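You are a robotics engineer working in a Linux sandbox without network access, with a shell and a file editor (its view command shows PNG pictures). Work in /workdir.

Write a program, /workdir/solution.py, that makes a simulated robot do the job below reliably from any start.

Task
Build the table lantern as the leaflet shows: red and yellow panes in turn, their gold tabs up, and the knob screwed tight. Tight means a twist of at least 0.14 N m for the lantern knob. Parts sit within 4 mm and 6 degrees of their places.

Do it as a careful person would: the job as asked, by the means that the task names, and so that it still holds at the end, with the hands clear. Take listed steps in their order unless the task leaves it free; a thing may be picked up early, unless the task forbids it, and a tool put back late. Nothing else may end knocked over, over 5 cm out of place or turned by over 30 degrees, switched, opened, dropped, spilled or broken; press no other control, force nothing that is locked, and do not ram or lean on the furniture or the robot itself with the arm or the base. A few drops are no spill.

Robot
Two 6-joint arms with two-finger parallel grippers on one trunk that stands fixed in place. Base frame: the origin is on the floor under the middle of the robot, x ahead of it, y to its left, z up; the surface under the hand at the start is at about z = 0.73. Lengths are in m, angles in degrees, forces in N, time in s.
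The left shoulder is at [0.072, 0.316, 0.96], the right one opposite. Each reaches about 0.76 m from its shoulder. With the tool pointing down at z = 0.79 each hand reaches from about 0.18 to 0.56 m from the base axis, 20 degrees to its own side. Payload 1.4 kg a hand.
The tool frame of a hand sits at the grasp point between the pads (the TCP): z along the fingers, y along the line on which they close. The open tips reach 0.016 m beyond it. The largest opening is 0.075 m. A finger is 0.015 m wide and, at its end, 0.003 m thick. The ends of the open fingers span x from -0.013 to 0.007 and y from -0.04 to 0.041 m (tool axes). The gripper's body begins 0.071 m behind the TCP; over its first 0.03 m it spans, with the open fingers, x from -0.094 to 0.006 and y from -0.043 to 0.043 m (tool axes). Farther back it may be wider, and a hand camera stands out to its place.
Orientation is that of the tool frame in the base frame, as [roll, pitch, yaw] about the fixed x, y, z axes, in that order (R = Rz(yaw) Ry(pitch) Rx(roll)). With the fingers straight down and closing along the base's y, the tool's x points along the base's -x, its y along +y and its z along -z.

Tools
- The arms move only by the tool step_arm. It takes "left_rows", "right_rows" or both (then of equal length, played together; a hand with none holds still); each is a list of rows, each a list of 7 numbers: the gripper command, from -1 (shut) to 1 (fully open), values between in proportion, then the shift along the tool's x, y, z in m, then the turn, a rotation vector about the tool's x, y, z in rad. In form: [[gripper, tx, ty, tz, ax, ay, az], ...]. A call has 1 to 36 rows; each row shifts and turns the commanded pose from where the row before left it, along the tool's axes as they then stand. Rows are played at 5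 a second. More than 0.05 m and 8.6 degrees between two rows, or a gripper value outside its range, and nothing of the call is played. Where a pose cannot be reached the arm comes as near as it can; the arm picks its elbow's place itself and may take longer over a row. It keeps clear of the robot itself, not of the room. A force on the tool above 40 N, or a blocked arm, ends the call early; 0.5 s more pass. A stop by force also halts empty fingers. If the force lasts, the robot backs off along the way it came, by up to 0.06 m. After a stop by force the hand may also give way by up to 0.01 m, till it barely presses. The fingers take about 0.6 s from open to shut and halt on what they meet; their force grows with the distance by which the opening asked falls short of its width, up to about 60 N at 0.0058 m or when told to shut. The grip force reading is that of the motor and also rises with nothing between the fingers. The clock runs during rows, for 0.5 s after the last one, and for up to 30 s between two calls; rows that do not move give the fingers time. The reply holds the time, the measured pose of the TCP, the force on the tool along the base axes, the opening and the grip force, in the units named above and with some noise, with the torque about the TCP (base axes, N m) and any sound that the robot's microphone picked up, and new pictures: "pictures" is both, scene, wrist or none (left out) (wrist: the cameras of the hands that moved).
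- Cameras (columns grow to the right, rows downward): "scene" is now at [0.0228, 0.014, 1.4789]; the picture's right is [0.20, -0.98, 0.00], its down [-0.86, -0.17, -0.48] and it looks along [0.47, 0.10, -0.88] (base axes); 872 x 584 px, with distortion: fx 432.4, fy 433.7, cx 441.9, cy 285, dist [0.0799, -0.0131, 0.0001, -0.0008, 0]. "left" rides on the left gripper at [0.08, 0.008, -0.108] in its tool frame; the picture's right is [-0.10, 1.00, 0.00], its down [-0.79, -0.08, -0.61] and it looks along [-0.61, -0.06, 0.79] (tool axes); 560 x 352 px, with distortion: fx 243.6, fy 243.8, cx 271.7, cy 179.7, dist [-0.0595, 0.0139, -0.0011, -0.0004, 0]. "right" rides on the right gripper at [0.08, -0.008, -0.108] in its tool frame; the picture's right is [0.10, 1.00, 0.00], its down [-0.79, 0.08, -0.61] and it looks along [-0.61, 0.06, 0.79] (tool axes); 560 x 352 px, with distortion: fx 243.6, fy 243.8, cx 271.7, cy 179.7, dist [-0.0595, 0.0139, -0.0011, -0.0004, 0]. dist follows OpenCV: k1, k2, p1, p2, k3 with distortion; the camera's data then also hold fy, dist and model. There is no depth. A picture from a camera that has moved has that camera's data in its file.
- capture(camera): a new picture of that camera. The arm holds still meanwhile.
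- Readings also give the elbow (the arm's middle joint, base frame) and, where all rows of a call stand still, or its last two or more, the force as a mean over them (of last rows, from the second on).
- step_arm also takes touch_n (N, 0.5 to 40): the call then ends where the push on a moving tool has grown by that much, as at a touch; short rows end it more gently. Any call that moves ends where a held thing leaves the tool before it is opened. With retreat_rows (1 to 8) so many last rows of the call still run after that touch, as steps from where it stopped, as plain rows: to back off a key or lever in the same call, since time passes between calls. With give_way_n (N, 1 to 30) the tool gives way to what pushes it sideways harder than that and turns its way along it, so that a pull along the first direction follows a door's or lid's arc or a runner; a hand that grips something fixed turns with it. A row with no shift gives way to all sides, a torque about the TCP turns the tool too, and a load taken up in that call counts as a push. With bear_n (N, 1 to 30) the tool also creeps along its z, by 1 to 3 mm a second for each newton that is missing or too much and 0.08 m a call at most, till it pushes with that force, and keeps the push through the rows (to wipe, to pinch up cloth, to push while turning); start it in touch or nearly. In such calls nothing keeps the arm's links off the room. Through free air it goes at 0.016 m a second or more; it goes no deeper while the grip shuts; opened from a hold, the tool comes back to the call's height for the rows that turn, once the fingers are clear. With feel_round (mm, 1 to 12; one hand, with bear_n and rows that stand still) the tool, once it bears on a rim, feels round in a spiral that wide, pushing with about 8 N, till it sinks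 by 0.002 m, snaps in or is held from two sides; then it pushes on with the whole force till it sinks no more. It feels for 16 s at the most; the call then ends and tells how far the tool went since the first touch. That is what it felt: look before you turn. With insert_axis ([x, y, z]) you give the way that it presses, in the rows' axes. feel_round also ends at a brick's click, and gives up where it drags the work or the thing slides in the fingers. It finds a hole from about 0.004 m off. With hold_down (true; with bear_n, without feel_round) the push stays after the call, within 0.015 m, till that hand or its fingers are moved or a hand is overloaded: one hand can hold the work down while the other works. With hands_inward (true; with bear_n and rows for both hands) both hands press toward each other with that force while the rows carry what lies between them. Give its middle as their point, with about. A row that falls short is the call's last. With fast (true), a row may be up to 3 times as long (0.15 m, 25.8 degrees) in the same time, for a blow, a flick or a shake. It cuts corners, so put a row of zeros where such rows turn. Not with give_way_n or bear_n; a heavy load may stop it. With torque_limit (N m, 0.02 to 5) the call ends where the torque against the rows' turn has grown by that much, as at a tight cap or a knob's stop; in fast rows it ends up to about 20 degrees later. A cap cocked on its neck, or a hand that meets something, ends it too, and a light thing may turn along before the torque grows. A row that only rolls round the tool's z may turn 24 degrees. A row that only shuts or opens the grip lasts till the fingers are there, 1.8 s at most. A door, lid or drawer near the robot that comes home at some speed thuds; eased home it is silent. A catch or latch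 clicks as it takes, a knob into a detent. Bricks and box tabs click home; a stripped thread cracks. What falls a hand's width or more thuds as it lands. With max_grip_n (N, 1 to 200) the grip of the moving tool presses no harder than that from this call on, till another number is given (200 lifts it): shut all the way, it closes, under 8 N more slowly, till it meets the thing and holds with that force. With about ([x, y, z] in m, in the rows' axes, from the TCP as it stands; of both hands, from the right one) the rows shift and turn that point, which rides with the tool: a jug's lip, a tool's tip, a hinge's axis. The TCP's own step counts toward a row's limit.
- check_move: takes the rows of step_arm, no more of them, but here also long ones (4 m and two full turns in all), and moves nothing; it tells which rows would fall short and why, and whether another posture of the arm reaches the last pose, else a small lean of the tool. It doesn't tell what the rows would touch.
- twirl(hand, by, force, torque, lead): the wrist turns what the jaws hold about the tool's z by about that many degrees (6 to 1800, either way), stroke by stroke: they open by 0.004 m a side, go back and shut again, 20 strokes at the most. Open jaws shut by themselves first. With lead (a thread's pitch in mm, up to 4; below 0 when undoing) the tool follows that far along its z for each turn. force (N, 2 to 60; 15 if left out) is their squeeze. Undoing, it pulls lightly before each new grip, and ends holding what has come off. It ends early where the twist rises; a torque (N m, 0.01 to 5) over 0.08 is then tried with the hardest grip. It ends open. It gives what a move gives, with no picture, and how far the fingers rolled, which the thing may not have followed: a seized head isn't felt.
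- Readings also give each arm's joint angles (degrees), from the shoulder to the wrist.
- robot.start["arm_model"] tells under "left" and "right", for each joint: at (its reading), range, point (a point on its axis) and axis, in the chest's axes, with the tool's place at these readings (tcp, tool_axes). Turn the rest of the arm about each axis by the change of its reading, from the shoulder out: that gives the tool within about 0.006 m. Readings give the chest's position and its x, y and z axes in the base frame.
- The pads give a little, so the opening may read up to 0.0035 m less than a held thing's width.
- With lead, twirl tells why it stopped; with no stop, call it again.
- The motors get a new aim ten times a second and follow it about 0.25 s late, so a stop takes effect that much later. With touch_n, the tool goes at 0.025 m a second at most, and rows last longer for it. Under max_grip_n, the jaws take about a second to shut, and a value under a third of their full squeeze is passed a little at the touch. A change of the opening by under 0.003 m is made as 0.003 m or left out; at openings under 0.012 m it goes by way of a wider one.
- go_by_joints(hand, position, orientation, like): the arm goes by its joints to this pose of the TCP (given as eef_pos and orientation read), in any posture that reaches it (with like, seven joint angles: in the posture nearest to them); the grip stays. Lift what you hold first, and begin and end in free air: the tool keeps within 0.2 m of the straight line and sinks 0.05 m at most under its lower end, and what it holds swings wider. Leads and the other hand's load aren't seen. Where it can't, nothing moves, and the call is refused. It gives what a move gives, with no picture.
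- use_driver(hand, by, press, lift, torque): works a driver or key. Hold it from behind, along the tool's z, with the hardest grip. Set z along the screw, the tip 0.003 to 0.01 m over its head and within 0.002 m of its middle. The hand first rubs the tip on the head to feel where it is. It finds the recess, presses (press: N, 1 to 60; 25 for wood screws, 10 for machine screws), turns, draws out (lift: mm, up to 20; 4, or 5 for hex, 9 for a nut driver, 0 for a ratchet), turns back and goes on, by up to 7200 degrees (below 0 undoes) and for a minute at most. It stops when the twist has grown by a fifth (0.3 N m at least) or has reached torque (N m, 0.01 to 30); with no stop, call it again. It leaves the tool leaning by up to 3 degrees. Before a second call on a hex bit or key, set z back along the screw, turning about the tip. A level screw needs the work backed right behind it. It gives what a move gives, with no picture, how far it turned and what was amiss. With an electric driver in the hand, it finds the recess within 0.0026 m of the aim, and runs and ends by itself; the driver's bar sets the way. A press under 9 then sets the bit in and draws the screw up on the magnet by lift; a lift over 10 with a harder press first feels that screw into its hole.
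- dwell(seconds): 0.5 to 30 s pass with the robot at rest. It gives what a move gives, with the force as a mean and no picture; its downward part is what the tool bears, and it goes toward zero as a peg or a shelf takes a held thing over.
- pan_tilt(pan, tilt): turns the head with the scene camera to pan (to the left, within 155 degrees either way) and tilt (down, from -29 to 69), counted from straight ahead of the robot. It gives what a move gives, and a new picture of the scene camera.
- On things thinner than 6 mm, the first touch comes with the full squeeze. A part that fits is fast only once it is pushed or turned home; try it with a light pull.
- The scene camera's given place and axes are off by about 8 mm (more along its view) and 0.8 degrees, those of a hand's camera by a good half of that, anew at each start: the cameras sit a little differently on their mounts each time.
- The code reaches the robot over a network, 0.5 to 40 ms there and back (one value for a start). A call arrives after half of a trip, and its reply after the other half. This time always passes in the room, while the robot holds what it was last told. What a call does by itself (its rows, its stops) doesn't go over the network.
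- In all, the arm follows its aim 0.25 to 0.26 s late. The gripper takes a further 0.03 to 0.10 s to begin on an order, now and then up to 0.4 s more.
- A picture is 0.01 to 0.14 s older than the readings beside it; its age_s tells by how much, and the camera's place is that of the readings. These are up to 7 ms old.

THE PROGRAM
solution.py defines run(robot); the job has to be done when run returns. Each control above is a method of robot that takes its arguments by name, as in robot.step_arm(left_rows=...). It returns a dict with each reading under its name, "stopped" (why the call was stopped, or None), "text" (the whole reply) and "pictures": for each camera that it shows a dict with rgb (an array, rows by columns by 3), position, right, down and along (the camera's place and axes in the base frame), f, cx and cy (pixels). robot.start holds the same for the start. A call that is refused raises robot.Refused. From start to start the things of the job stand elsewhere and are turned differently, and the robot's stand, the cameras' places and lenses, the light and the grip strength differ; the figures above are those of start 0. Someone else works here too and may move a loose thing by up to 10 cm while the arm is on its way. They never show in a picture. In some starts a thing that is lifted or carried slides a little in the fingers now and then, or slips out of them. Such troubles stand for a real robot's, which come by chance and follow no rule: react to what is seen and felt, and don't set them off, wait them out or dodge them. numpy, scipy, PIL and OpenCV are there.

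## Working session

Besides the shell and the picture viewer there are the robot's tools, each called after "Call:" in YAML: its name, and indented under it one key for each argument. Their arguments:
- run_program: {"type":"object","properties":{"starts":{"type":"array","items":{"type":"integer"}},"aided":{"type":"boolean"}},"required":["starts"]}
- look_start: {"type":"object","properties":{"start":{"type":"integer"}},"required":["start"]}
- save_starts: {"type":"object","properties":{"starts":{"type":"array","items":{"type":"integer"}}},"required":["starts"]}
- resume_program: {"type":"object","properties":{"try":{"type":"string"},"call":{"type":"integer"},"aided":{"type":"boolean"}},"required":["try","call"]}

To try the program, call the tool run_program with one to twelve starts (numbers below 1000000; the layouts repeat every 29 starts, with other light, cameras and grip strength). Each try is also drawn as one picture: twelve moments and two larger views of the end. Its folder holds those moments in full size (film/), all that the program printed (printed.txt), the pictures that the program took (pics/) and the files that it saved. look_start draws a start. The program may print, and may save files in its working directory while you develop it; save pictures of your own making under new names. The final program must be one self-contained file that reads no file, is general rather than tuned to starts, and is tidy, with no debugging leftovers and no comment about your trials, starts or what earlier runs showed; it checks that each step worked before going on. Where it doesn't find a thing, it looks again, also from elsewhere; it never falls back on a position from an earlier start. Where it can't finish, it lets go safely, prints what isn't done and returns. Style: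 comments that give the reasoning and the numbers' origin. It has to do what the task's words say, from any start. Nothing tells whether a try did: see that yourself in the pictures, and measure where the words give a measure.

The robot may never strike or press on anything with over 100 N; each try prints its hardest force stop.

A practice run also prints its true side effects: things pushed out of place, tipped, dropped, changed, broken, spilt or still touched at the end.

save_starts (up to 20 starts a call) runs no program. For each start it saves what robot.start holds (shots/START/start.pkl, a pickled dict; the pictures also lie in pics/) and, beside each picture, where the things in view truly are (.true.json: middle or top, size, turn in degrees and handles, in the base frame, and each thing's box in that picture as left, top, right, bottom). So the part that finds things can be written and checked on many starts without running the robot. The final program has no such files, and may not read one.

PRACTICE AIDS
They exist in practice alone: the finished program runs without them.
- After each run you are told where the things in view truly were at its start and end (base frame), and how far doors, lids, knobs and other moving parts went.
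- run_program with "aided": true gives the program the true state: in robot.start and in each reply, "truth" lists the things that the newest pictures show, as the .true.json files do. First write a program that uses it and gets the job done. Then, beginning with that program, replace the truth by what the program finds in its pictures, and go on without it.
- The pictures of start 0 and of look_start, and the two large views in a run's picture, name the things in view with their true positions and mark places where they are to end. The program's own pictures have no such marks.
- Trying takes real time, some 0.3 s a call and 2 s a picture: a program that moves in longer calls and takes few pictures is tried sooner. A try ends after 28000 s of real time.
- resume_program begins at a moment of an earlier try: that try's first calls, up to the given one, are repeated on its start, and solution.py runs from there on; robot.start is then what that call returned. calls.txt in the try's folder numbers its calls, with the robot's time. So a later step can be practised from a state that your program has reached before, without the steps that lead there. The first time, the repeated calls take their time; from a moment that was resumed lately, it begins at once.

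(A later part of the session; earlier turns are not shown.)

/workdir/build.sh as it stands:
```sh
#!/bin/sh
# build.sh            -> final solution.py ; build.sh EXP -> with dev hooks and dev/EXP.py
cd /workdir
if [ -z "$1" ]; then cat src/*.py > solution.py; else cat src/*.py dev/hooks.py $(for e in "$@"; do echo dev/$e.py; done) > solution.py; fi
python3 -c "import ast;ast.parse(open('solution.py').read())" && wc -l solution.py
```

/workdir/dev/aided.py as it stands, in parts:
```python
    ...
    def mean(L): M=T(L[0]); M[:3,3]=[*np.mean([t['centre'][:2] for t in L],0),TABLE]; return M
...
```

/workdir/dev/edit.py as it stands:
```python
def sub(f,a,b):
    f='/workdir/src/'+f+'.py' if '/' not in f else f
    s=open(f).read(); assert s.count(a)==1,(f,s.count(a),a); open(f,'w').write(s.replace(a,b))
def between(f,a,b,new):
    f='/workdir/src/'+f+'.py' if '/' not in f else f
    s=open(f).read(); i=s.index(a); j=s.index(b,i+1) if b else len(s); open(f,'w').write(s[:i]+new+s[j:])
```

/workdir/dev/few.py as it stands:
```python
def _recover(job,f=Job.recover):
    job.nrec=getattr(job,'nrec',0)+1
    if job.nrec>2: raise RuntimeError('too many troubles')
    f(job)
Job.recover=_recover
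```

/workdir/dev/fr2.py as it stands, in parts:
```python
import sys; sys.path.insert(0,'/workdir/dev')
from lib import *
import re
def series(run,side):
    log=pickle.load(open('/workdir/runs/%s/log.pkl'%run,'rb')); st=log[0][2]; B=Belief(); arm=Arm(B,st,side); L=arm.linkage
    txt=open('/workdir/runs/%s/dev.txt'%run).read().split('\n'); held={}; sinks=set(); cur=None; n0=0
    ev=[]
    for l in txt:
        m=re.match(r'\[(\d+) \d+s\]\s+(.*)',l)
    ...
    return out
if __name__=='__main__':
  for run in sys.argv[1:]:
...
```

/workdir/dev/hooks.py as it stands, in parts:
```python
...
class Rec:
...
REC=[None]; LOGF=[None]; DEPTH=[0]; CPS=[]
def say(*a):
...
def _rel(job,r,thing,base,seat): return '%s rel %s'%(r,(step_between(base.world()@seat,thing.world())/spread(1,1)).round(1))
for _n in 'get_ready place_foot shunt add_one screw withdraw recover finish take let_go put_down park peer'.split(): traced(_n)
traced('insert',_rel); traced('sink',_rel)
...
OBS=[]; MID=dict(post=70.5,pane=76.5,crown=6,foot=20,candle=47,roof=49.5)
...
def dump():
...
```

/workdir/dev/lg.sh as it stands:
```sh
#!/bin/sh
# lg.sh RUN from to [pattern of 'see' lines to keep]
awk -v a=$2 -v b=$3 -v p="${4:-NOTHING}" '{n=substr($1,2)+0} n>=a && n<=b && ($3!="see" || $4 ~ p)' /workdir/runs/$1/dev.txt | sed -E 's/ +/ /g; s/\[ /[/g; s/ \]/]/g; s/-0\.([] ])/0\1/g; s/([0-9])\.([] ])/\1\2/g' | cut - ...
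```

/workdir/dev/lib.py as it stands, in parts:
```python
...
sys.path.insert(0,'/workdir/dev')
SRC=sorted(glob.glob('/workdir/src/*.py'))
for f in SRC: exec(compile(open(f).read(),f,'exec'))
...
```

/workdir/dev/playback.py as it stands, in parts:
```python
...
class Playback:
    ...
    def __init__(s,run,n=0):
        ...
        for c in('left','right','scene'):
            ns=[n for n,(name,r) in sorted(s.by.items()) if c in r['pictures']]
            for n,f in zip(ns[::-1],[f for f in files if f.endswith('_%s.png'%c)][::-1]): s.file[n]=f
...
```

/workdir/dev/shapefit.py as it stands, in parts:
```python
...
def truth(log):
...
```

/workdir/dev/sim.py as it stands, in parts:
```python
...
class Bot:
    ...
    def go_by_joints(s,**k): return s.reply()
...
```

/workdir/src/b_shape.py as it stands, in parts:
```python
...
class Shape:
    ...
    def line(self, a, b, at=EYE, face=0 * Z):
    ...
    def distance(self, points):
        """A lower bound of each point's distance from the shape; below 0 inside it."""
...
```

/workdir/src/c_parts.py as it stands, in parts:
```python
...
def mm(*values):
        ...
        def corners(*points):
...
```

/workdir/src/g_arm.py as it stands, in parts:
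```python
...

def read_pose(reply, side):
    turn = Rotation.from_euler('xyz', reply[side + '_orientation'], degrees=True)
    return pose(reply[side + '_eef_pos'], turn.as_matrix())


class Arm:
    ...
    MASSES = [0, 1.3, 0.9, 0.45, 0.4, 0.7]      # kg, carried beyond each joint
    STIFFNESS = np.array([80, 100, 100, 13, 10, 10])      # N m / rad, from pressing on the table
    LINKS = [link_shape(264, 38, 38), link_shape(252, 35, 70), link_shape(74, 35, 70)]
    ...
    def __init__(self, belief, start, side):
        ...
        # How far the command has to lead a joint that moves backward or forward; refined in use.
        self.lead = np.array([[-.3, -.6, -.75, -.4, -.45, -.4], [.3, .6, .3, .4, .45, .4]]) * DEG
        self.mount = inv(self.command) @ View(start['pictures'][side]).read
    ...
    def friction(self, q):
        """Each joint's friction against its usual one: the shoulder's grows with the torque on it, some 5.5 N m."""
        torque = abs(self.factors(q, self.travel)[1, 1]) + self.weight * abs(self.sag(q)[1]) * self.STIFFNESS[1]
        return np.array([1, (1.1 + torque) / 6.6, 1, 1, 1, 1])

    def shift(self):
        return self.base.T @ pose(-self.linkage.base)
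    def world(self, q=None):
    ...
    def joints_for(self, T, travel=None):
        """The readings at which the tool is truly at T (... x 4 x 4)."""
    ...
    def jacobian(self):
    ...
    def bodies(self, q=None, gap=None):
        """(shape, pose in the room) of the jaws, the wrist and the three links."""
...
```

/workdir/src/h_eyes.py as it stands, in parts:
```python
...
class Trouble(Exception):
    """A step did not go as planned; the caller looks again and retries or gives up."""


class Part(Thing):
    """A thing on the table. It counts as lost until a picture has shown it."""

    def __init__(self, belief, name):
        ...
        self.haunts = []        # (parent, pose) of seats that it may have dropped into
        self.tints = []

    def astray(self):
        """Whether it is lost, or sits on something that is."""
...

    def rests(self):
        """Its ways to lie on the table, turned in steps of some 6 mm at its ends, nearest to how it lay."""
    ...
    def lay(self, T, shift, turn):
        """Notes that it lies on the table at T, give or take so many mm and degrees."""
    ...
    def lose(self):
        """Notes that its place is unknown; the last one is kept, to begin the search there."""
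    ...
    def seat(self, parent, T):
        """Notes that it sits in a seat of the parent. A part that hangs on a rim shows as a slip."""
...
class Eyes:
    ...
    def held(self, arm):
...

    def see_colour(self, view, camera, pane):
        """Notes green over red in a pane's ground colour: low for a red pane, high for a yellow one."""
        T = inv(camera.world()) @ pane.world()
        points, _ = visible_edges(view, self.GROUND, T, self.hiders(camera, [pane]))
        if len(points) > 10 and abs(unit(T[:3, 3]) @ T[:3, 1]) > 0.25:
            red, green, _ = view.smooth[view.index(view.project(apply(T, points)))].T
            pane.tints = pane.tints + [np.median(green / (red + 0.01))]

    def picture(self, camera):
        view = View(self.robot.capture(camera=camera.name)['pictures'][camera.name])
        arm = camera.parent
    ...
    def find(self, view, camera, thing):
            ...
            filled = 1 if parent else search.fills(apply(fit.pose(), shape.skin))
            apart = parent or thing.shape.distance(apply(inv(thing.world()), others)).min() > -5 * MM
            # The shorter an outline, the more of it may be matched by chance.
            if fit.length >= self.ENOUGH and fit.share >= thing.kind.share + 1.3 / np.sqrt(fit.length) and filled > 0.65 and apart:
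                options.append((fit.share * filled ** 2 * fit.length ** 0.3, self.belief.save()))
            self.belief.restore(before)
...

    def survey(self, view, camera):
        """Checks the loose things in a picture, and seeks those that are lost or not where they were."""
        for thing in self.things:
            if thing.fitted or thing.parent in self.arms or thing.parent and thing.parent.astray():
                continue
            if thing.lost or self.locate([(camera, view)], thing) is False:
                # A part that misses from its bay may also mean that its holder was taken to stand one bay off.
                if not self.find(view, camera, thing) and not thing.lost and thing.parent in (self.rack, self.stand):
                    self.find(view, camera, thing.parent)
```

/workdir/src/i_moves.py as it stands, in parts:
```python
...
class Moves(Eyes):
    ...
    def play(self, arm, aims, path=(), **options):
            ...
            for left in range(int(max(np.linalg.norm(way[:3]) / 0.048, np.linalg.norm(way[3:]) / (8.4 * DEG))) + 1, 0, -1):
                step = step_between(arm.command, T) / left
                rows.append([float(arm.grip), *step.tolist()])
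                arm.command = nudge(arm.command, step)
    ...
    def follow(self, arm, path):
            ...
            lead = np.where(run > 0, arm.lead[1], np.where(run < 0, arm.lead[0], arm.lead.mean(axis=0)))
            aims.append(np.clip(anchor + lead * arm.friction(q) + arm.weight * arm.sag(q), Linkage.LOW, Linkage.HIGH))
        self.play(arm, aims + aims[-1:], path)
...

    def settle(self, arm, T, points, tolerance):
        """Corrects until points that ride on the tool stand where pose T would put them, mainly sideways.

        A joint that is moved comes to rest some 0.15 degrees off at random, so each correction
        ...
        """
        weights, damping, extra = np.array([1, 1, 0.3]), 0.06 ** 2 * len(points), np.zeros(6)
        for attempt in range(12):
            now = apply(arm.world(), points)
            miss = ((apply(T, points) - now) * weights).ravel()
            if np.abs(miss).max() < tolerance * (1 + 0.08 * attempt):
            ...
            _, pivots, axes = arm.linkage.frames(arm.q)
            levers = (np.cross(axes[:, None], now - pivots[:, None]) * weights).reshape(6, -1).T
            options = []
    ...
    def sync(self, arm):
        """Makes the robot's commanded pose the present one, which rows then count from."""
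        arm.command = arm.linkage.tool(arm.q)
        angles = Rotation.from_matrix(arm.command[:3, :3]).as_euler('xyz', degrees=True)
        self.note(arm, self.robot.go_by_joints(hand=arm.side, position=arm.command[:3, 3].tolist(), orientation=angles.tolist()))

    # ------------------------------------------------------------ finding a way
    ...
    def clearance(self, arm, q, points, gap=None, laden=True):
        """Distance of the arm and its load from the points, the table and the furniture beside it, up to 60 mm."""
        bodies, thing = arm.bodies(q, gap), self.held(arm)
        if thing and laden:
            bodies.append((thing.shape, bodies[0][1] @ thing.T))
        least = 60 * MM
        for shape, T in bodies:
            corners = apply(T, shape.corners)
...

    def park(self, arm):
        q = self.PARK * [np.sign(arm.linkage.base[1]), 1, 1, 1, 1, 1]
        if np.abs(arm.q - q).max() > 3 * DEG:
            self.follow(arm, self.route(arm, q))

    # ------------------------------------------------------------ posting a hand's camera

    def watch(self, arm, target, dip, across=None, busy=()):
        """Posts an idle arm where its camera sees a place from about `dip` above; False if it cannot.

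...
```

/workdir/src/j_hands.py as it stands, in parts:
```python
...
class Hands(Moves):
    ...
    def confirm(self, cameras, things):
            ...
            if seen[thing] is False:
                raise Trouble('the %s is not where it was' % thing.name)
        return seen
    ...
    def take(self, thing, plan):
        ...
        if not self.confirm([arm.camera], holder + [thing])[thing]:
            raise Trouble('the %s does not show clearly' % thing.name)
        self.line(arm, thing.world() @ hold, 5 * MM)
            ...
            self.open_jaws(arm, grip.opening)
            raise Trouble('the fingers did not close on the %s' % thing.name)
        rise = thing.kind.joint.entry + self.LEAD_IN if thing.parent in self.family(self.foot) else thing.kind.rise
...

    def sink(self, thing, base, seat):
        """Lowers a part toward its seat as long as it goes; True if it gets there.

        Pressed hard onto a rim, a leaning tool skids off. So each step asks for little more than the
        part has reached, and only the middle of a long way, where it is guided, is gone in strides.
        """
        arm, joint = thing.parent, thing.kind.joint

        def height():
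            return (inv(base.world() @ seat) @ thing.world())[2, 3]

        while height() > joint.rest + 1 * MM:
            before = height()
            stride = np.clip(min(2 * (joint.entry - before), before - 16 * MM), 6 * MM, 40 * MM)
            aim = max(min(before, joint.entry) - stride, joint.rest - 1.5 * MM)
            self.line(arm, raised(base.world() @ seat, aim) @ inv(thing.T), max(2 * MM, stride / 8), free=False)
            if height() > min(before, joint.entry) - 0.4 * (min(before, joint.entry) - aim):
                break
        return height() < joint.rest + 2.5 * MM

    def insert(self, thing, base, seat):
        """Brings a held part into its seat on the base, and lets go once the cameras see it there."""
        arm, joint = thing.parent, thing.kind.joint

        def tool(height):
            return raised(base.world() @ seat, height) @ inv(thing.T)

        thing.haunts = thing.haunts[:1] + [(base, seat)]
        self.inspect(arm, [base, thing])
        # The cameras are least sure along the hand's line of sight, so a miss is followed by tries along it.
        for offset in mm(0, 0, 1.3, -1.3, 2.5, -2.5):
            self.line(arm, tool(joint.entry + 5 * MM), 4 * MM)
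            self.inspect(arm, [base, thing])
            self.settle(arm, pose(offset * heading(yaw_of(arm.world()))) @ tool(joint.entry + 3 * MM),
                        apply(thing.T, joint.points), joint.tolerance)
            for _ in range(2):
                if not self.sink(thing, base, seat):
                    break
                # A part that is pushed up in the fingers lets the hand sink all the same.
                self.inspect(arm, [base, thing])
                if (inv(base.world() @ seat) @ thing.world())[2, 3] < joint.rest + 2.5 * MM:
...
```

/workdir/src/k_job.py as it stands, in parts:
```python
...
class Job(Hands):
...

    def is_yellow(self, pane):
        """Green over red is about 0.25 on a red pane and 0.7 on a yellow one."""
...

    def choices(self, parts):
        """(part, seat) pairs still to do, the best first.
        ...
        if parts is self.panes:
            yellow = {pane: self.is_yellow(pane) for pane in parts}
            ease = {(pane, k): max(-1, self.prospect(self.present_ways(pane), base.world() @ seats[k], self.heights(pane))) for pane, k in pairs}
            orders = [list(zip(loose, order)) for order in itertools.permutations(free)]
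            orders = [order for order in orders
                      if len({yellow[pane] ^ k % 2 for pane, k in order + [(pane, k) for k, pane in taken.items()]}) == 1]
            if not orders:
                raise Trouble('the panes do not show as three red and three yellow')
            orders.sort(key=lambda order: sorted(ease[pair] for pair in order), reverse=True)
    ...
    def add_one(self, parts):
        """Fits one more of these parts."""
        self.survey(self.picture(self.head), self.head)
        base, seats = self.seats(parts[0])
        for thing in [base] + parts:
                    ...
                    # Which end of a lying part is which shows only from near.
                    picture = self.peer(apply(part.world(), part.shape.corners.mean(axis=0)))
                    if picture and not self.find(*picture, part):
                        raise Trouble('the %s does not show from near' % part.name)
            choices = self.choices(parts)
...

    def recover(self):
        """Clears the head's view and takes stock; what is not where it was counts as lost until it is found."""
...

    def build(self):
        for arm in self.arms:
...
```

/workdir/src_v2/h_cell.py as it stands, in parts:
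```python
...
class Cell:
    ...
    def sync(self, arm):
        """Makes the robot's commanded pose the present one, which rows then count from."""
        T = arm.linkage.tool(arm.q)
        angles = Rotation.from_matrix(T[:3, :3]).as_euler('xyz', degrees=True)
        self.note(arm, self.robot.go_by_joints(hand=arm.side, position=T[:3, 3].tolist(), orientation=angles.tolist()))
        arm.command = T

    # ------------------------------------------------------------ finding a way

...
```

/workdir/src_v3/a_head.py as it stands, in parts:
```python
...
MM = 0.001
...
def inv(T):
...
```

```bash
cd /workdir/dev; cat > /tmp/ed2.py <<'E'
import sys; sys.path.insert(0,'/workdir/dev')
from edit import *
sub('i_moves','''                step = step_between(arm.command, T) / left
''','''                step = (step_between(arm.command, T) / left).round(4)       # as the robot reads it, lest the sums drift apart
''')
sub('i_moves','''        arm.command = arm.linkage.tool(arm.q)
        angles = Rotation.from_matrix(arm.command[:3, :3]).as_euler('xyz', degrees=True)
        self.note(arm, self.robot.go_by_joints(hand=arm.side, position=arm.command[:3, 3].tolist(), orientation=angles.tolist()))
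''','''        T = arm.linkage.tool(arm.q)
        place, angles = T[:3, 3].round(4), Rotation.from_matrix(T[:3, :3]).as_euler('xyz', degrees=True).round(1)
        reply = self.robot.go_by_joints(hand=arm.side, position=place.tolist(), orientation=angles.tolist())
        arm.command = euler_pose(place, angles)
        self.note(arm, reply)
''')
sub('g_arm','''def read_pose(reply, side):
    turn = Rotation.from_euler('xyz', reply[side + '_orientation'], degrees=True)
    return pose(reply[side + '_eef_pos'], turn.as_matrix())
''','''def euler_pose(place, angles):
    return pose(place, Rotation.from_euler('xyz', angles, degrees=True).as_matrix())


def read_pose(reply, side):
    return euler_pose(reply[side + '_eef_pos'], reply[side + '_orientation'])
''')
sub('g_arm','np.array([[-.3, -.6, -.75, -.4, -.45, -.4], [.3, .6, .3, .4, .45, .4]]) * DEG','np.array([[-.25, -.6, -.58, -.46, -.38, -.4], [.25, .47, .5, .38, .38, .4]]) * DEG')
sub('g_arm','(1.1 + torque) / 6.6','(2.1 + torque) / 7.6')
sub('g_arm','np.array([80, 100, 100, 13, 10, 10])','np.array([80, 80, 110, 14, 10, 10])')
sub('i_moves','''            aims.append(np.clip(anchor + lead * arm.friction(q)''','''            lead = lead * (1 - np.array([.5, 0, .4, .6, .4, .4]) * np.exp(-np.abs(run) / (0.25 * DEG)))     # tiny moves meet less of it
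            aims.append(np.clip(anchor + lead * arm.friction(q)''')
sub('i_moves','''    def settle(self, arm, T, points, tolerance):
        """Corrects until points that ride on the tool stand where pose T would put them, mainly sideways.
''','''    def settle(self, arm, T, points, tolerance, slack=Z):
        """Corrects until points that ride on the tool stand where pose T would put them, less exactly along `slack`.
''')
sub('i_moves','weights, damping, extra = np.array([1, 1, 0.3]),','weights, damping, extra = np.eye(3) - 0.7 * np.outer(slack, slack),')
sub('i_moves','miss = ((apply(T, points) - now) * weights).ravel()','miss = ((apply(T, points) - now) @ weights).ravel()')
sub('i_moves','now - pivots[:, None]) * weights)','now - pivots[:, None]) @ weights)')
sub('g_arm','''    def shift(self):''','''    def stoop(self, place):
        """The change of the joints, by the shoulder alone, that lowers a place by 1 m; and the way that the place takes."""
        _, points, axes = self.linkage.frames(self.q)
        way = np.cross(axes[1], place - points[1])
        return -np.eye(6)[1] / way[2], unit(way)

    def shift(self):''')
between('j_hands','    def sink(self',None,'''    def sink(self, thing, base, seat):
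        """Lowers a part toward its seat as long as it goes; True if it gets there.

        Pressed hard onto a rim, a leaning tool skids off. So each step asks for little more than the
        part has reached, and only the middle of a long way, where it is guided, is gone in strides.
        """
        arm, joint = thing.parent, thing.kind.joint

        def height():
            return (inv(base.world() @ seat) @ thing.world())[2, 3]

        push = 0.0
        while height() > joint.rest + 1 * MM:
            before = height()
            if before > joint.entry - 2 * MM:
                way = before - joint.entry + 4 * MM
                self.follow(arm, [arm.q + share * (way + push) * arm.stoop(thing.world()[:3, 3])[0] for share in (0.3, 0.6, 0.8, 1)])
                through = height() < joint.entry - 2 * MM
            else:
                way = min(np.clip(min(2 * (joint.entry - before), before - 16 * MM), 6 * MM, 40 * MM), before - joint.rest + 1.5 * MM)
                self.line(arm, raised(base.world() @ seat, before - way - push) @ inv(thing.T), max(2 * MM, way / 8), free=False)
                through = height() < before - 0.4 * way
            # Friction alone may hold the arm up by 5 mm. So much more is only 1 to 2 N, and tells that from a rim.
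            if push and not through:
                break
            push = 0.0 if through else 5 * MM
        return height() < joint.rest + 2.5 * MM

    def insert(self, thing, base, seat):
        """Brings a held part into its seat on the base, and lets go once the cameras see it there.

        Each joint that moves lands 0.3 degrees off, which is 2 mm at the tip. So the part is lined up on the arc
        that the shoulder alone will lower it along, and the other joints stand still until it has entered.
        """
        arm, joint = thing.parent, thing.kind.joint

        def aim(height):
            mouth = raised(base.world() @ seat, joint.entry - 0.5 * MM)
            change, way = arm.stoop(mouth[:3, 3])
            return arm.world(arm.joints_for(mouth @ inv(thing.T)) - height * change), way

        thing.haunts = thing.haunts[:1] + [(base, seat)]
        self.inspect(arm, [base, thing])
        # The cameras are least sure along the hand's line of sight, so a miss is followed by tries along it.
        for offset in mm(0, 0, 1.3, -1.3, 2.5, -2.5):
            self.line(arm, aim(5 * MM)[0], 4 * MM)
            self.inspect(arm, [base, thing])
            T, way = aim(4 * MM)
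            self.settle(arm, pose(offset * heading(yaw_of(T))) @ T, apply(thing.T, joint.points), joint.tolerance, way)
            for _ in range(2):
                if not self.sink(thing, base, seat):
                    break
                # A part that is pushed up in the fingers, or passes beside its seat, lets the hand sink all the same.
                self.inspect(arm, [base, thing])
                x, y, z = (inv(base.world() @ seat) @ thing.world())[:3, 3]
                if z < joint.rest + 2.5 * MM and np.hypot(x, y) < 6 * MM:
                    thing.seat(base, seat)
                    self.let_go(arm)
                    self.inspect(arm, [base, thing])
                    return
            self.belief.loosen(thing.block, 0.1 * thing.slip)
        raise Trouble('the %s does not go into its seat' % thing.name)
''')

# own links, laden parking
sub('i_moves','''        bodies, thing = arm.bodies(q, gap), self.held(arm)
        if thing and laden:
            bodies.append((thing.shape, bodies[0][1] @ thing.T))
        least = 60 * MM
''','''        bodies, thing, least = arm.bodies(q, gap), self.held(arm), 60 * MM
        if thing and laden:
            load = bodies[0][1] @ thing.T
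            least = min(least, *(shape.distance(apply(inv(T) @ load, thing.shape.skin)).min() for shape, T in bodies[2:4]))
            bodies.append((thing.shape, load))
''')
between('i_moves','    def park(self','    # ------------------------------------------------------------ posting','''    def park(self, arm):
        """Folds the arm away, though less far if its load needs the room."""
        points = self.obstacles(arm)
        options = [self.PARK * [np.sign(arm.linkage.base[1]), 1, 1, 1, 1, 1] + ahead * DEG * np.array([0, 1, -.7, -.3, 0, 0]) for ahead in (0, 15, 30, 45)]
        q = max(options, key=lambda q: min(self.clearance(arm, q, points), 30 * MM))
        if np.abs(arm.q - q).max() > 3 * DEG:
            self.follow(arm, self.route(arm, q))

''')
E
python3 /tmp/ed2.py; cd ..; ./build.sh; python3 - <<'E'
import pickle,collections
ev=pickle.load(open('/workdir/runs/027_start8/ev.pkl','rb')); print(collections.Counter(e[0] for e in ev))
for e in ev[:8]+ev[150:175]: print(e[0],e[1],[type(x).__name__ if not isinstance(x,(int,str)) else x for x in e[2:]])
E
```

```text
2140 solution.py
Counter({'note': 314, 'look': 81, 'sink': 27, 'count_in': 21, 'locate': 20, 'survey': 19, 'picture': 18, 'loosen': 18, 'pass_to': 11, 'seat': 9, 'see_fingers': 2, 'find_table': 1, 'lay': 1})
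see_fingers 0 ['left']
see_fingers 0 ['right']
note 1 ['left', 'list']
note 2 ['right', 'list']
note 3 ['right', 'list']
note 4 ['left', 'list']
find_table 4 []
survey 5 [5, 'scene']
note 151 ['left', 'list']
look 151 ['list', 'list']
note 155 ['left', 'list']
note 156 ['left', 'list']
sink 156 [14, 0, 'ndarray']
note 157 ['left', 'list']
note 158 ['left', 'list']
note 159 ['left', 'list']
look 159 ['list', 'list']
seat 162 [14, 0, 'ndarray']
note 163 ['left', 'list']
note 164 ['left', 'list']
note 165 ['left', 'list']
note 166 ['left', 'list']
note 167 ['left', 'list']
look 167 ['list', 'list']
count_in 170 ['list']
picture 170 ['scene']
survey 171 [171, 'scene']
count_in 171 ['list']
note 172 ['right', 'list']
note 173 ['left', 'list']
look 173 ['list', 'list']
note 175 ['left', 'list']
look 175 ['list', 'list']
```

```bash
cd /workdir/dev; cat > /tmp/ed3.py <<'E'
import sys; sys.path.insert(0,'/workdir/dev')
from edit import *
sub('h_eyes','''    """A step did not go as planned; the caller looks again and retries or gives up."""
''','''    """A step did not go as planned; the caller looks again and retries or gives up."""

    def __init__(self, message, suspect=None):
        super().__init__(message)
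        self.suspect = suspect      # a thing that, seen from near, was not where it was thought to be
''')
sub('h_eyes','''        self.tints = []
''','''        self.mirages = []       # places where the head took it to be, and a hand did not find it
        self.tints = []
''')
sub('h_eyes','''    def rests(self):''','''    def root(self):
        """What carries it on the table, or itself."""
        return self.parent.root() if isinstance(self.parent, Part) else self

    def middle(self):
        return apply(self.world(), self.shape.corners.mean(axis=0))

    def rests(self):''')
between('h_eyes','    def see_colour','    def picture','''    def see_colour(self, view, camera, pane):
        """Notes green over red in a pane's ground colour, where neither its frame nor a neighbour blurs into it."""
        T = inv(camera.world()) @ pane.world()
        if 4.3 * MM * abs(unit(T[:3, 3]) @ T[:3, 1]) * view.focal[0] / np.linalg.norm(T[:3, 3]) > 1.2:
            hiders = [(shape, place, margin + 3 * MM) for shape, place, margin in self.hiders(camera, [pane])]
            points, _ = visible_edges(view, self.GROUND, T, hiders)
            red, green, _ = view.smooth[view.index(view.project(apply(T, points)))].T
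            pane.tints = pane.tints + list(green / (red + 0.01))

''')
sub('h_eyes','''            apart = parent or thing.shape.distance(apply(inv(thing.world()), others)).min() > -5 * MM
''','''            apart = parent or thing.shape.distance(apply(inv(thing.world()), others)).min() > -5 * MM
            if camera is self.head and any(np.linalg.norm(thing.middle() - place) < 10 * MM for place in thing.mirages):
                apart = False
''')
between('h_eyes','    def survey',None,'''    def survey(self, view, camera):
        """Seeks the lost things in a picture and checks the loose ones; returns those that miss from their places on the table."""
        missing = []
        for thing in self.things:
            if thing.lost:
                self.find(view, camera, thing)
            elif not (thing.fitted or thing.parent in self.arms or thing.astray()):
                if self.locate([(camera, view)], thing) is False and not thing.parent:
                    missing.append(thing)
        return missing
''')
sub('j_hands',"raise Trouble('the %s is not where it was' % thing.name)","raise Trouble('the %s is not where it was' % thing.name, thing)")
sub('j_hands',"raise Trouble('the %s does not show clearly' % thing.name)","raise Trouble('the %s does not show clearly' % thing.name, thing)")
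sub('j_hands',"raise Trouble('the fingers did not close on the %s' % thing.name)","raise Trouble('the fingers did not close on the %s' % thing.name, thing)")
between('k_job','    def is_yellow','    def choices','''    def yellow_panes(self):
        """Green over red is about 0.25 on a red pane and 0.7 on a yellow one, and there are three of each."""
        for pane in self.panes:
            if len(pane.tints) < 20:
                self.peer(apply(pane.world(), 110 * MM * Z), yaw_of(pane.world()))
        tints = {pane: np.median(pane.tints) for pane in self.panes if pane.tints}
        ranked = sorted(tints, key=tints.get)
        if len(ranked) < 6 or tints[ranked[3]] - tints[ranked[2]] < 0.15:
            for pane in self.panes:
                pane.tints = pane.tints if pane.fitted else []
            raise Trouble('the panes do not show as three red and three yellow')
        return ranked[3:]

''')
sub('k_job','''            yellow = {pane: self.is_yellow(pane) for pane in parts}
''','''            yellow = self.yellow_panes()
''')
sub('k_job','''if len({yellow[pane] ^ k % 2 for pane, k in order + [(pane, k) for k, pane in taken.items()]}) == 1]
            if not orders:
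                raise Trouble('the panes do not show as three red and three yellow')''','''if len({(pane in yellow) ^ k % 2 for pane, k in order + [(pane, k) for k, pane in taken.items()]}) == 1]
            if not orders:
                raise Trouble('the colours of the panes are not in turn')''')
sub('k_job','''        self.survey(self.picture(self.head), self.head)
        base, seats''','''        if self.survey(self.picture(self.head), self.head):
            self.take_stock()
        base, seats''')
sub('k_job','''                    picture = self.peer(apply(part.world(), part.shape.corners.mean(axis=0)))
                    if picture and not self.find(*picture, part):
                        raise Trouble('the %s does not show from near' % part.name)''','''                    picture = self.peer(part.middle())
                    if picture and not self.find(*picture, part):
                        raise Trouble('the %s does not show from near' % part.name, part)''')
between('k_job','    def recover','    def build','''    def take_stock(self, suspect=None):
        """Clears the head's view and looks everything over; what is not where it was counts as lost until it is found."""
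        self.withdraw()
        view = self.picture(self.head)
        missing = self.survey(view, self.head)
        if suspect and suspect.parent in self.arms:
            self.belief.loosen(suspect.block, 4 * suspect.slip)
        elif suspect and not suspect.astray():
            # What carries it may have been shifted, and a rack looks much the same one bay off.
            place, root = suspect.middle(), suspect.root()
            if root is not suspect:
                self.find(view, self.head, root)
            if not suspect.fitted and np.linalg.norm(suspect.middle() - place) < 8 * MM:
                suspect.mirages = suspect.mirages + [place]
                missing.append(suspect)
        for thing in missing:
            thing.lose()
        self.survey(view, self.head)

    def attempt(self, step, *arguments):
        """Does a step, taking stock and trying again up to four times."""
        suspect = None
        for tries in range(5):
            try:
                if tries:
                    self.take_stock(suspect)
                return step(*arguments)
            except (Trouble, self.robot.Refused) as trouble:
                print('Trouble:', trouble)
                suspect = getattr(trouble, 'suspect', None)
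        raise Trouble('a step failed five times')

''')
sub('/workdir/dev/hooks.py','withdraw recover finish','withdraw take_stock finish')
open('/workdir/dev/few.py','w').write('''def _recover(job,*a,f=Job.take_stock):
    job.nrec=getattr(job,'nrec',0)+1
    if job.nrec>4: raise RuntimeError('too many troubles')
    f(job,*a)
Job.take_stock=_recover
''')
E
python3 /tmp/ed3.py; cat > rp.py <<'E'
# replays a run's perception events with the present src: python3 dev/rp.py RUN [last call]  -> /tmp/rp/RUN/dev.txt
import sys,os,glob,pickle; sys.path.insert(0,'/workdir/dev')
from playback import Playback
for f in sorted(glob.glob('/workdir/src/*.py'))+['/workdir/dev/hooks.py']: exec(compile(open(f).read(),f,'exec'))
if os.environ.get('PATCH'): exec(open(os.environ['PATCH']).read())
def replay(name,upto=10**9):
    d='/tmp/rp/'+name+os.environ.get('TAG',''); os.makedirs(d,exist_ok=True); os.chdir(d)
    P=Playback(name); REC[0]=R=Rec(P); LOGF[0]=None; OBS.clear(); job=Job(R); T=job.things; arm=dict(left=job.left,right=job.right)
    cam=dict(left=job.left.camera,right=job.right.camera,scene=job.head); out=[]; fresh=False
    def view(n,c):
        v=View(P.reply(n)['pictures'][c]); v.n=n; return v
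    def true(t,n):
        ts=[x for k in sorted(R.truth) if n-12<k<=n for x in R.truth[k] if t.name in x['name']]
        if not ts or t.name not in MID: return None
        m=apply(t.world(),mm(0,0,MID[t.name])); x=min(ts[::-1],key=lambda x:round(np.linalg.norm(x['centre']-m),2)); return m-x['centre'],wrap(yaw_of(t.world())-x['yaw']*DEG,60*DEG if t.name!='pane' else 90*DEG)
    errs={}
    for e in pickle.load(open(P.run+'/ev.pkl','rb')):
        k,n,a=e[0],e[1],e[2:]; P.n=R.n=n
        if n>upto: break
        try:
            if k=='note': job.note(arm[a[0]],P.reply(n),a[1])
            elif k=='look':
                job.look([cam[c] for c in a[0]],[T[i] for i in a[1]]); fresh=True
                errs={i:true(T[i],R.n) for i in set(a[1])|{0}}
            elif k=='picture': job.picture(cam[a[0]])
            elif k=='survey':
                m=job.survey(view(*a),cam[a[1]])
                if m: out.append('<%d missing %s>'%(n,[t.name for t in m]))
            elif k=='find': job.find(view(*a[:2]),cam[a[1]],T[a[2]])
            elif k=='locate': job.locate([(cam[c],view(v,c)) for c,v in a[0]],T[a[1]])
            elif k=='find_table': job.find_table()
            elif k=='see_fingers': job.see_fingers(arm[a[0]],View(P.start['pictures'][a[0]]))
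            elif k=='count_in': job.count_in([T[i] for i in a[0]])
            elif k=='seat': T[a[0]].seat(T[a[1]],a[2])
            elif k=='lay': T[a[0]].lay(*a[1:])
            elif k=='lose': T[a[0]].lose()
            elif k=='loosen': job.belief.loosen(*a)
            elif k in('pass_to','grasped'): t=T[a[0]]; job.grasped(t,Plan(arm[a[1]],(list(t.kind.grips)+list(t.kind.side_grips))[a[2]],a[3],0))
            elif k=='sink' and fresh:
                t,b=T[a[0]],T[a[1]]; fresh=False; J=adjoint(inv(t.world()))@(t.jacobian()-b.jacobian()); sd=np.sqrt(np.diag(J@job.belief.cover@J.T))/spread(1,1)
                et,eb=errs.get(a[0]),errs.get(a[1])
                if et and eb:
                    e3=(et[0]-eb[0])/MM; RES.append(e3); out.append('%s@%d(%.1f %.1f %.1f%s)'%(t.name[:2],n,*e3,' y%.1f'%(wrap(et[1]-eb[1],30*DEG)/DEG) if t.kind.period else ''))
                    say('SINK',out[-1],'sd',sd.round(1))
        except Trouble as x: out.append('<%d %s>'%(n,x))
    pickle.dump(OBS,open('obs.pkl','wb'))
    if not os.environ.get('Q'): print(name,*out); print('  tints',[(len(p.tints),np.percentile(p.tints,[25,50,75]).round(2).tolist() if p.tints else 0) for p in T[6:12]])
    print(name,'rms',np.sqrt(np.mean(np.square(RES),axis=0)).round(2)); RES.clear()
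    return job
RES=[]
if __name__=='__main__':
    for a in sys.argv[1:]: replay(a.split(':')[0],*map(int,a.split(':')[1:]))
E
export OMP_NUM_THREADS=1 OPENBLAS_NUM_THREADS=1; (python3 rp.py 027_start27 027_start0 > /tmp/rp1.txt 2>&1 &  python3 rp.py 027_start8 027_start2 > /tmp/rp2.txt 2>&1; wait); cat /tmp/rp1.txt /tmp/rp2.txt
```

```text
027_start27 ca@39(1.5 -0.1 0.8) po@74(0.5 -0.9 -0.1) po@105(1.6 -0.5 0.3) po@139(-1.2 0.8 0.2) po@173(1.6 0.0 0.6) po@209(0.7 1.1 1.2) po@222(0.1 1.1 0.5) po@257(1.1 0.2 1.1) cr@295(1.1 -1.1 0.8 y0.2) pa@334(-0.0 1.0 1.8 y-1.0) pa@374(1.1 -0.6 0.5 y-0.3) pa@420(0.0 0.7 1.6 y-0.4) pa@461(0.0 -0.3 1.0 y-0.2) pa@467(0.9 0.6 0.5 y0.1) pa@472(3.1 -0.5 -0.5 y0.4) pa@484(3.4 -0.8 -1.4 y0.7) pa@497(3.1 -0.8 -1.4 y0.8) pa@503(3.4 -1.7 -1.1 y0.9) pa@538(1.9 1.1 1.1 y0.5) pa@577(-0.5 0.9 1.2 y3.2) ro@618(0.5 -0.6 0.3 y-0.9) ro@627(-0.5 -0.6 -0.1 y-0.9) ro@682(1.5 -0.3 -0.1 y-0.2)
  tints [(386, [0.71, 0.74, 0.75]), (522, [0.29, 0.32, 0.35]), (1562, [0.23, 0.31, 0.36]), (583, [0.76, 0.79, 0.8]), (304, [0.8, 0.83, 0.85]), (427, [0.26, 0.3, 0.36])]
027_start27 rms [1.65 0.81 0.94]
027_start0 ca@38(0.6 -0.5 1.0) po@73(-0.6 -1.3 0.2) po@106(-1.2 0.6 -0.4) po@140(0.6 -0.7 0.9) po@173(-0.6 1.6 0.3) po@204(1.2 0.9 1.2) po@238(1.1 1.7 1.2) cr@271(0.9 0.0 0.0 y0.9) cr@276(1.1 0.2 0.2 y-0.1)
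  tints [(16, [0.66, 0.67, 0.68]), (42, [0.14, 0.19, 0.28]), (43, [0.14, 0.18, 0.23]), (67, [0.69, 0.7, 0.71]), (0, 0), (0, 0)]
027_start0 rms [0.93 1.02 0.74]
027_start8 ca@56(1.1 -0.7 -0.5) po@89(-0.2 -0.5 -0.3) po@123(0.4 -0.5 -0.5) po@156(-0.2 0.5 -0.1) po@191(-0.1 -0.4 0.5) po@224(-2.8 0.7 1.0) po@256(-1.8 1.3 2.1) cr@289(0.1 -0.2 0.6 y-0.1) pa@325(-121.8 -478.3 0.0 y1.5) pa@368(-38.4 -146.1 141.6 y-0.1) pa@373(-37.0 -147.6 141.3 y0.5) pa@381(-35.5 -148.2 140.9 y0.9) pa@392(-31.5 -148.6 143.1 y1.2) pa@400(-29.8 -149.4 142.7 y1.5) pa@407(-30.3 -149.1 142.6 y1.5) pa@427(-34.2 -149.5 144.9 y1.6) pa@439(-32.3 -148.8 148.9 y1.5) pa@447(-35.0 -148.1 143.4 y1.6) pa@456(-33.3 -148.6 146.5 y1.6) pa@467(-33.7 -148.9 144.3 y1.6) pa@476(-34.1 -148.8 143.8 y1.5) pa@494(-32.7 -149.2 147.2 y1.6) pa@503(-30.9 -150.5 150.0 y1.4) pa@508(-31.9 -148.3 143.5 y1.6) pa@516(-32.6 -148.7 143.1 y1.6) pa@524(-30.5 -149.7 144.9 y1.6) pa@533(-31.0 -149.3 145.0 y1.6)
  tints [(131, [0.29, 0.33, 0.4]), (77, [0.2, 0.24, 0.31]), (0, 0), (0, 0), (0, 0), (0, 0)]
027_start8 rms [ 35.79 152.39 117.84]
027_start2 ca@38(-1.0 -0.8 1.6) ca@55(-1.0 -0.1 1.6) ca@66(-0.0 -0.9 1.2) ca@74(-0.1 -0.4 1.0) ca@86(0.7 -0.4 0.3) ca@97(0.8 0.3 1.0) ca@118(0.7 0.4 0.4) po@152(-0.2 0.4 -0.5) po@186(-0.7 1.4 0.3) po@193(-1.6 1.0 0.6) po@205(-1.1 0.6 0.4) po@239(0.1 -0.0 0.7) po@274(-0.7 1.5 0.5) po@308(-2.2 2.0 1.8) po@315(-2.9 1.8 2.1) po@328(-1.9 1.8 1.5) po@338(-2.4 1.3 2.1) po@345(-2.5 1.7 1.8) po@352(-1.8 1.3 2.3) po@370(-0.1 1.5 2.1) po@403(0.3 1.4 1.2) cr@438(0.1 0.5 0.6 y-0.0)
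  tints [(42, [0.73, 0.74, 0.74]), (43, [0.14, 0.17, 0.27]), (44, [0.15, 0.2, 0.26]), (54, [0.73, 0.74, 0.75]), (0, 0), (0, 0)]
027_start2 rms [1.37 1.14 1.34]
```

```bash
cd /tmp/rp/027_start8; grep -E "find|rack" dev.txt | sed -E 's/ +/ /g' | cut -c1-130 | head -24; grep "< find" /workdir/runs/027_start8/dev.txt | head -5; grep -E "see pane" dev.txt | sed -E 's/ +/ /g' | cut -c1-150 | head -14
```

```text
[5 13s] > find . scene foot
[5 13s] < find True [476.8 94.8 730. ] yaw -23.4 tilt 0.0
[5 13s] > find . scene roof
[5 13s] < find True [ 722. -340.8 730. ] yaw -18.1 tilt 0.0
[5 13s] > find . scene crown
[5 13s] < find True [ 447.7 -198.9 730. ] yaw 21.7 tilt 0.0
[5 13s] > find . scene rack
[5 13s] < find True [502.7 437.2 730. ] yaw 95.5 tilt 0.0
[5 13s] > find . scene stand
[5 13s] < find True [470.3 289.9 730. ] yaw -3.8 tilt 0.0
[5 13s] > find . scene leaflet
[5 13s] < find True [735.2 67.3 730. ] yaw -0.5 tilt 0.0
[5 13s] > find . scene candle
[5 13s] < find True [634.8 121.7 730. ] yaw -0.0 tilt 0.0
[5 13s] > find . scene knob
[5 13s] < find True [ 518.9 -350.4 744. ] yaw 63.0 tilt 90.0
[7 13s] see rack None l#7 0.73/45 d [0. 0. 0. 0. 0. 0.] 
[9 13s] see rack True l#9 0.68/1474 l#9 0.68/1429 d [ 0.8 -0.1 0. -0. 0. 0. ] 
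[12 13s] see rack True r#12 0.69/556 r#12 0.71/564 d [-0.2 0.2 -0. -0. 0. 0. ] 
[14 13s] see rack True r#14 0.72/565 r#14 0.71/574 d [-0.5 0.3 0. -0. 0. 0. ] 
[29 13s] see rack True r#27 0.66/374 r#27 0.67/377 d [-0.1 -0. 0. -0. 0. 0. ] 
[36 13s] see rack True r#34 0.65/419 r#34 0.68/408 d [ 0. -0. -0. -0. 0. -0.] 
[50 13s] see rack True r#48 0.66/414 s#50 0.62/30 r#48 0.69/388 s#50 0.38/27 d [ 0.1 -0. -0. -0. 0. -0. ] 
[54 13s] see rack True r#52 0.65/330 s#54 0.69/18 r#52 0.70/323 s#54 0.40/18 d [ 0. -0. -0. -0. 0. 0.] 
[5 13s]   < find True [476.8  94.8 730. ] yaw -23.4 tilt 0.0
[5 13s]   < find True [ 722.  -340.8  730. ] yaw -18.1 tilt 0.0
[5 13s]   < find True [ 447.7 -198.9  730. ] yaw 21.7 tilt 0.0
[5 13s]   < find True [506.4 437.9 730. ] yaw -84.5 tilt 0.0
[5 13s]   < find True [472.  290.3 730. ] yaw -3.8 tilt 0.0
[5 13s] see pane0 True s#5 0.75/242 d [-0.5 1. -0. 0. -0.2 0.1] | est-true [ 7.9 -2.3 0.5]
[5 13s] see pane1 True s#5 0.72/249 d [-0.3 1. -0. 0. -0.3 0. ] | est-true [ 7.7 -1.1 0.5]
[5 13s] see pane2 True s#5 0.69/255 d [ 0.3 1. -0. 0. -0.5 -0. ] | est-true [ 7. -0. 0.5]
[5 13s] see pane3 True s#5 0.69/267 d [ 1. -1.3 0. -0.1 1. -0.2] | est-true [ 7.3 -1.2 0.5]
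[5 13s] see pane4 True s#5 0.66/271 d [-0.2 0.9 -0. 0.1 -0.8 -0. ] | est-true [ 7.8 -0.3 0.5]
[5 13s] see pane5 True s#5 0.67/319 d [ 0.8 -0.4 0. -0.1 0.9 -0.1] | est-true [ 8.1 -0.4 0.5]
[9 13s] see pane0 True l#9 0.61/231 d [ 0.6 0.2 -0.1 0.1 -0.1 -0. ] | est-true [ 9.5 -2.5 0.3]
[9 13s] see pane1 None l#9 0.43/425 d [0. 0. 0. 0. 0. 0.] | est-true [ 9.8 -2.3 0.4]
[9 13s] see pane2 True l#9 0.59/505 d [ 0.3 0.1 -0.1 0.1 -0.1 -0.2] | est-true [ 8.9 -1.9 0.4]
[9 13s] see pane3 True l#9 0.63/572 d [ 0.1 0.3 -0. -0. 0.1 -0. ] | est-true [ 8.9 -1.3 0.5]
[9 13s] see pane4 True l#9 0.81/383 d [-0. -0.1 -0. 0. -0.1 -0.4] | est-true [ 9.2 -1.5 0.5]
[9 13s] see pane5 True l#9 0.85/422 d [ 0.3 0.2 -0. -0. 0. 0.2] | est-true [ 9.3 -0.8 0.5]
[12 13s] see pane0 True r#12 0.68/172 d [ 0. 0. -0. 0. -0.1 0. ] | est-true [11.7 -1.9 0.3]
[12 13s] see pane1 True r#12 0.58/188 d [ 0.1 -0. -0. 0. -0. -0.1] | est-true [11.8 -1.7 0.4]
```

```bash
cd /workdir; export OMP_NUM_THREADS=1 OPENBLAS_NUM_THREADS=1; python3 - <<'E'
import sys; sys.path.insert(0,'/workdir/dev')
from edit import *
sub('/workdir/dev/rp.py','''    errs={}
''','''    errs={}
    import re
    for nm,y in re.findall(r'\\[5 \\d+s\\] +> find . scene (\\w+)\\n.*yaw (\\S+)',open(P.run+'/dev.txt').read()):
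        if nm in('foot','roof','crown','rack','stand'): getattr(job,nm).T=pose(turn=float(y)*DEG*Z)
''')
E
(python3 dev/rp.py 027_start8 > /tmp/rp2.txt 2>&1 &) ; awk '{n=substr($1,2)+0} n>=298 && n<=316 && ($4~/post|foot/ || $2=="SINK")' /tmp/rp/027_start2/dev.txt | sed -E 's/ +/ /g' | cut -c1-190; W=160 sh dev/lg.sh 027_start2 286 293 | head; S=1.2 python3 dev/ov.py 027_start2 304 305
```

```text
[302 14s] see foot True r#300 0.77/1730 l#301 0.79/1698 s#302 0.80/1867 r#300 0.77/1734 l#301 0.80/1700 s#302 0.80/1867 d [-0. -0. 0. 0. 0. 0.] | est-true [-1.5 -7.6 -0.7]
[302 14s] see post5 True r#300 0.60/94 l#301 0.53/239 s#302 0.54/46 r#300 0.69/102 l#301 0.65/242 s#302 0.46/46 d [-1.5 -0.1 -0.2 -0.5 -0.3 -0.1] | est-true [-2.8 -6.2 -0.2]
[306 14s] see foot True r#304 0.76/1728 l#305 0.77/1882 s#306 0.81/1860 r#304 0.75/1729 l#305 0.77/1867 s#306 0.80/1860 d [-0. -0. 0. -0. 0. -0.] | est-true [-1.5 -7.6 -0.7]
[306 14s] see post5 True r#304 0.74/93 l#305 0.66/240 s#306 0.28/44 r#304 0.70/94 l#305 0.65/239 s#306 0.24/46 d [ 0.2 0.2 0.3 0. -0.2 -0. ] | est-true [-3.6 -5.6 1.1]
[313 14s] see foot True r#311 0.75/1727 l#312 0.77/1898 s#313 0.80/1860 r#311 0.74/1728 l#312 0.78/1897 s#313 0.79/1860 d [-0. -0. 0. 0. 0. -0.] | est-true [-1.4 -7.6 -0.7]
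[313 14s] see post5 True r#311 0.76/94 l#312 0.64/242 s#313 0.22/46 r#311 0.75/97 l#312 0.70/242 s#313 0.24/46 d [-1.1 0.7 0.4 0.3 0.4 0. ] | est-true [-4.3 -5.8 1.4]
[286 526s] line to [362.3 -1.2 945.5] miss [1 -1 1.3 -0.1 -0.1 0] F [-1 0 -2] w 0.0 gap 31.7
[289 526s] < insert None rel [0 0 0.1 0 0 0]
[289 526s] CHECKPOINT 289 cpu 192
[289 526s] > add_one [post0 post1 post2 post3 post4 post5]
[290 526s] > watch right [447.3 117.7 800] 0.4363 2.808 []
[290 526s] < watch True q [10 -1 151 -9 -53 -43] d 0.43
[290 526s] > take post5 plan(left w16)
[293 537s] line to [521.9 263.5 873.5] miss [1.1 0.3 2.1 0 -0.1 0.2] F [1 0 1] w 0.0 gap 31.7
```

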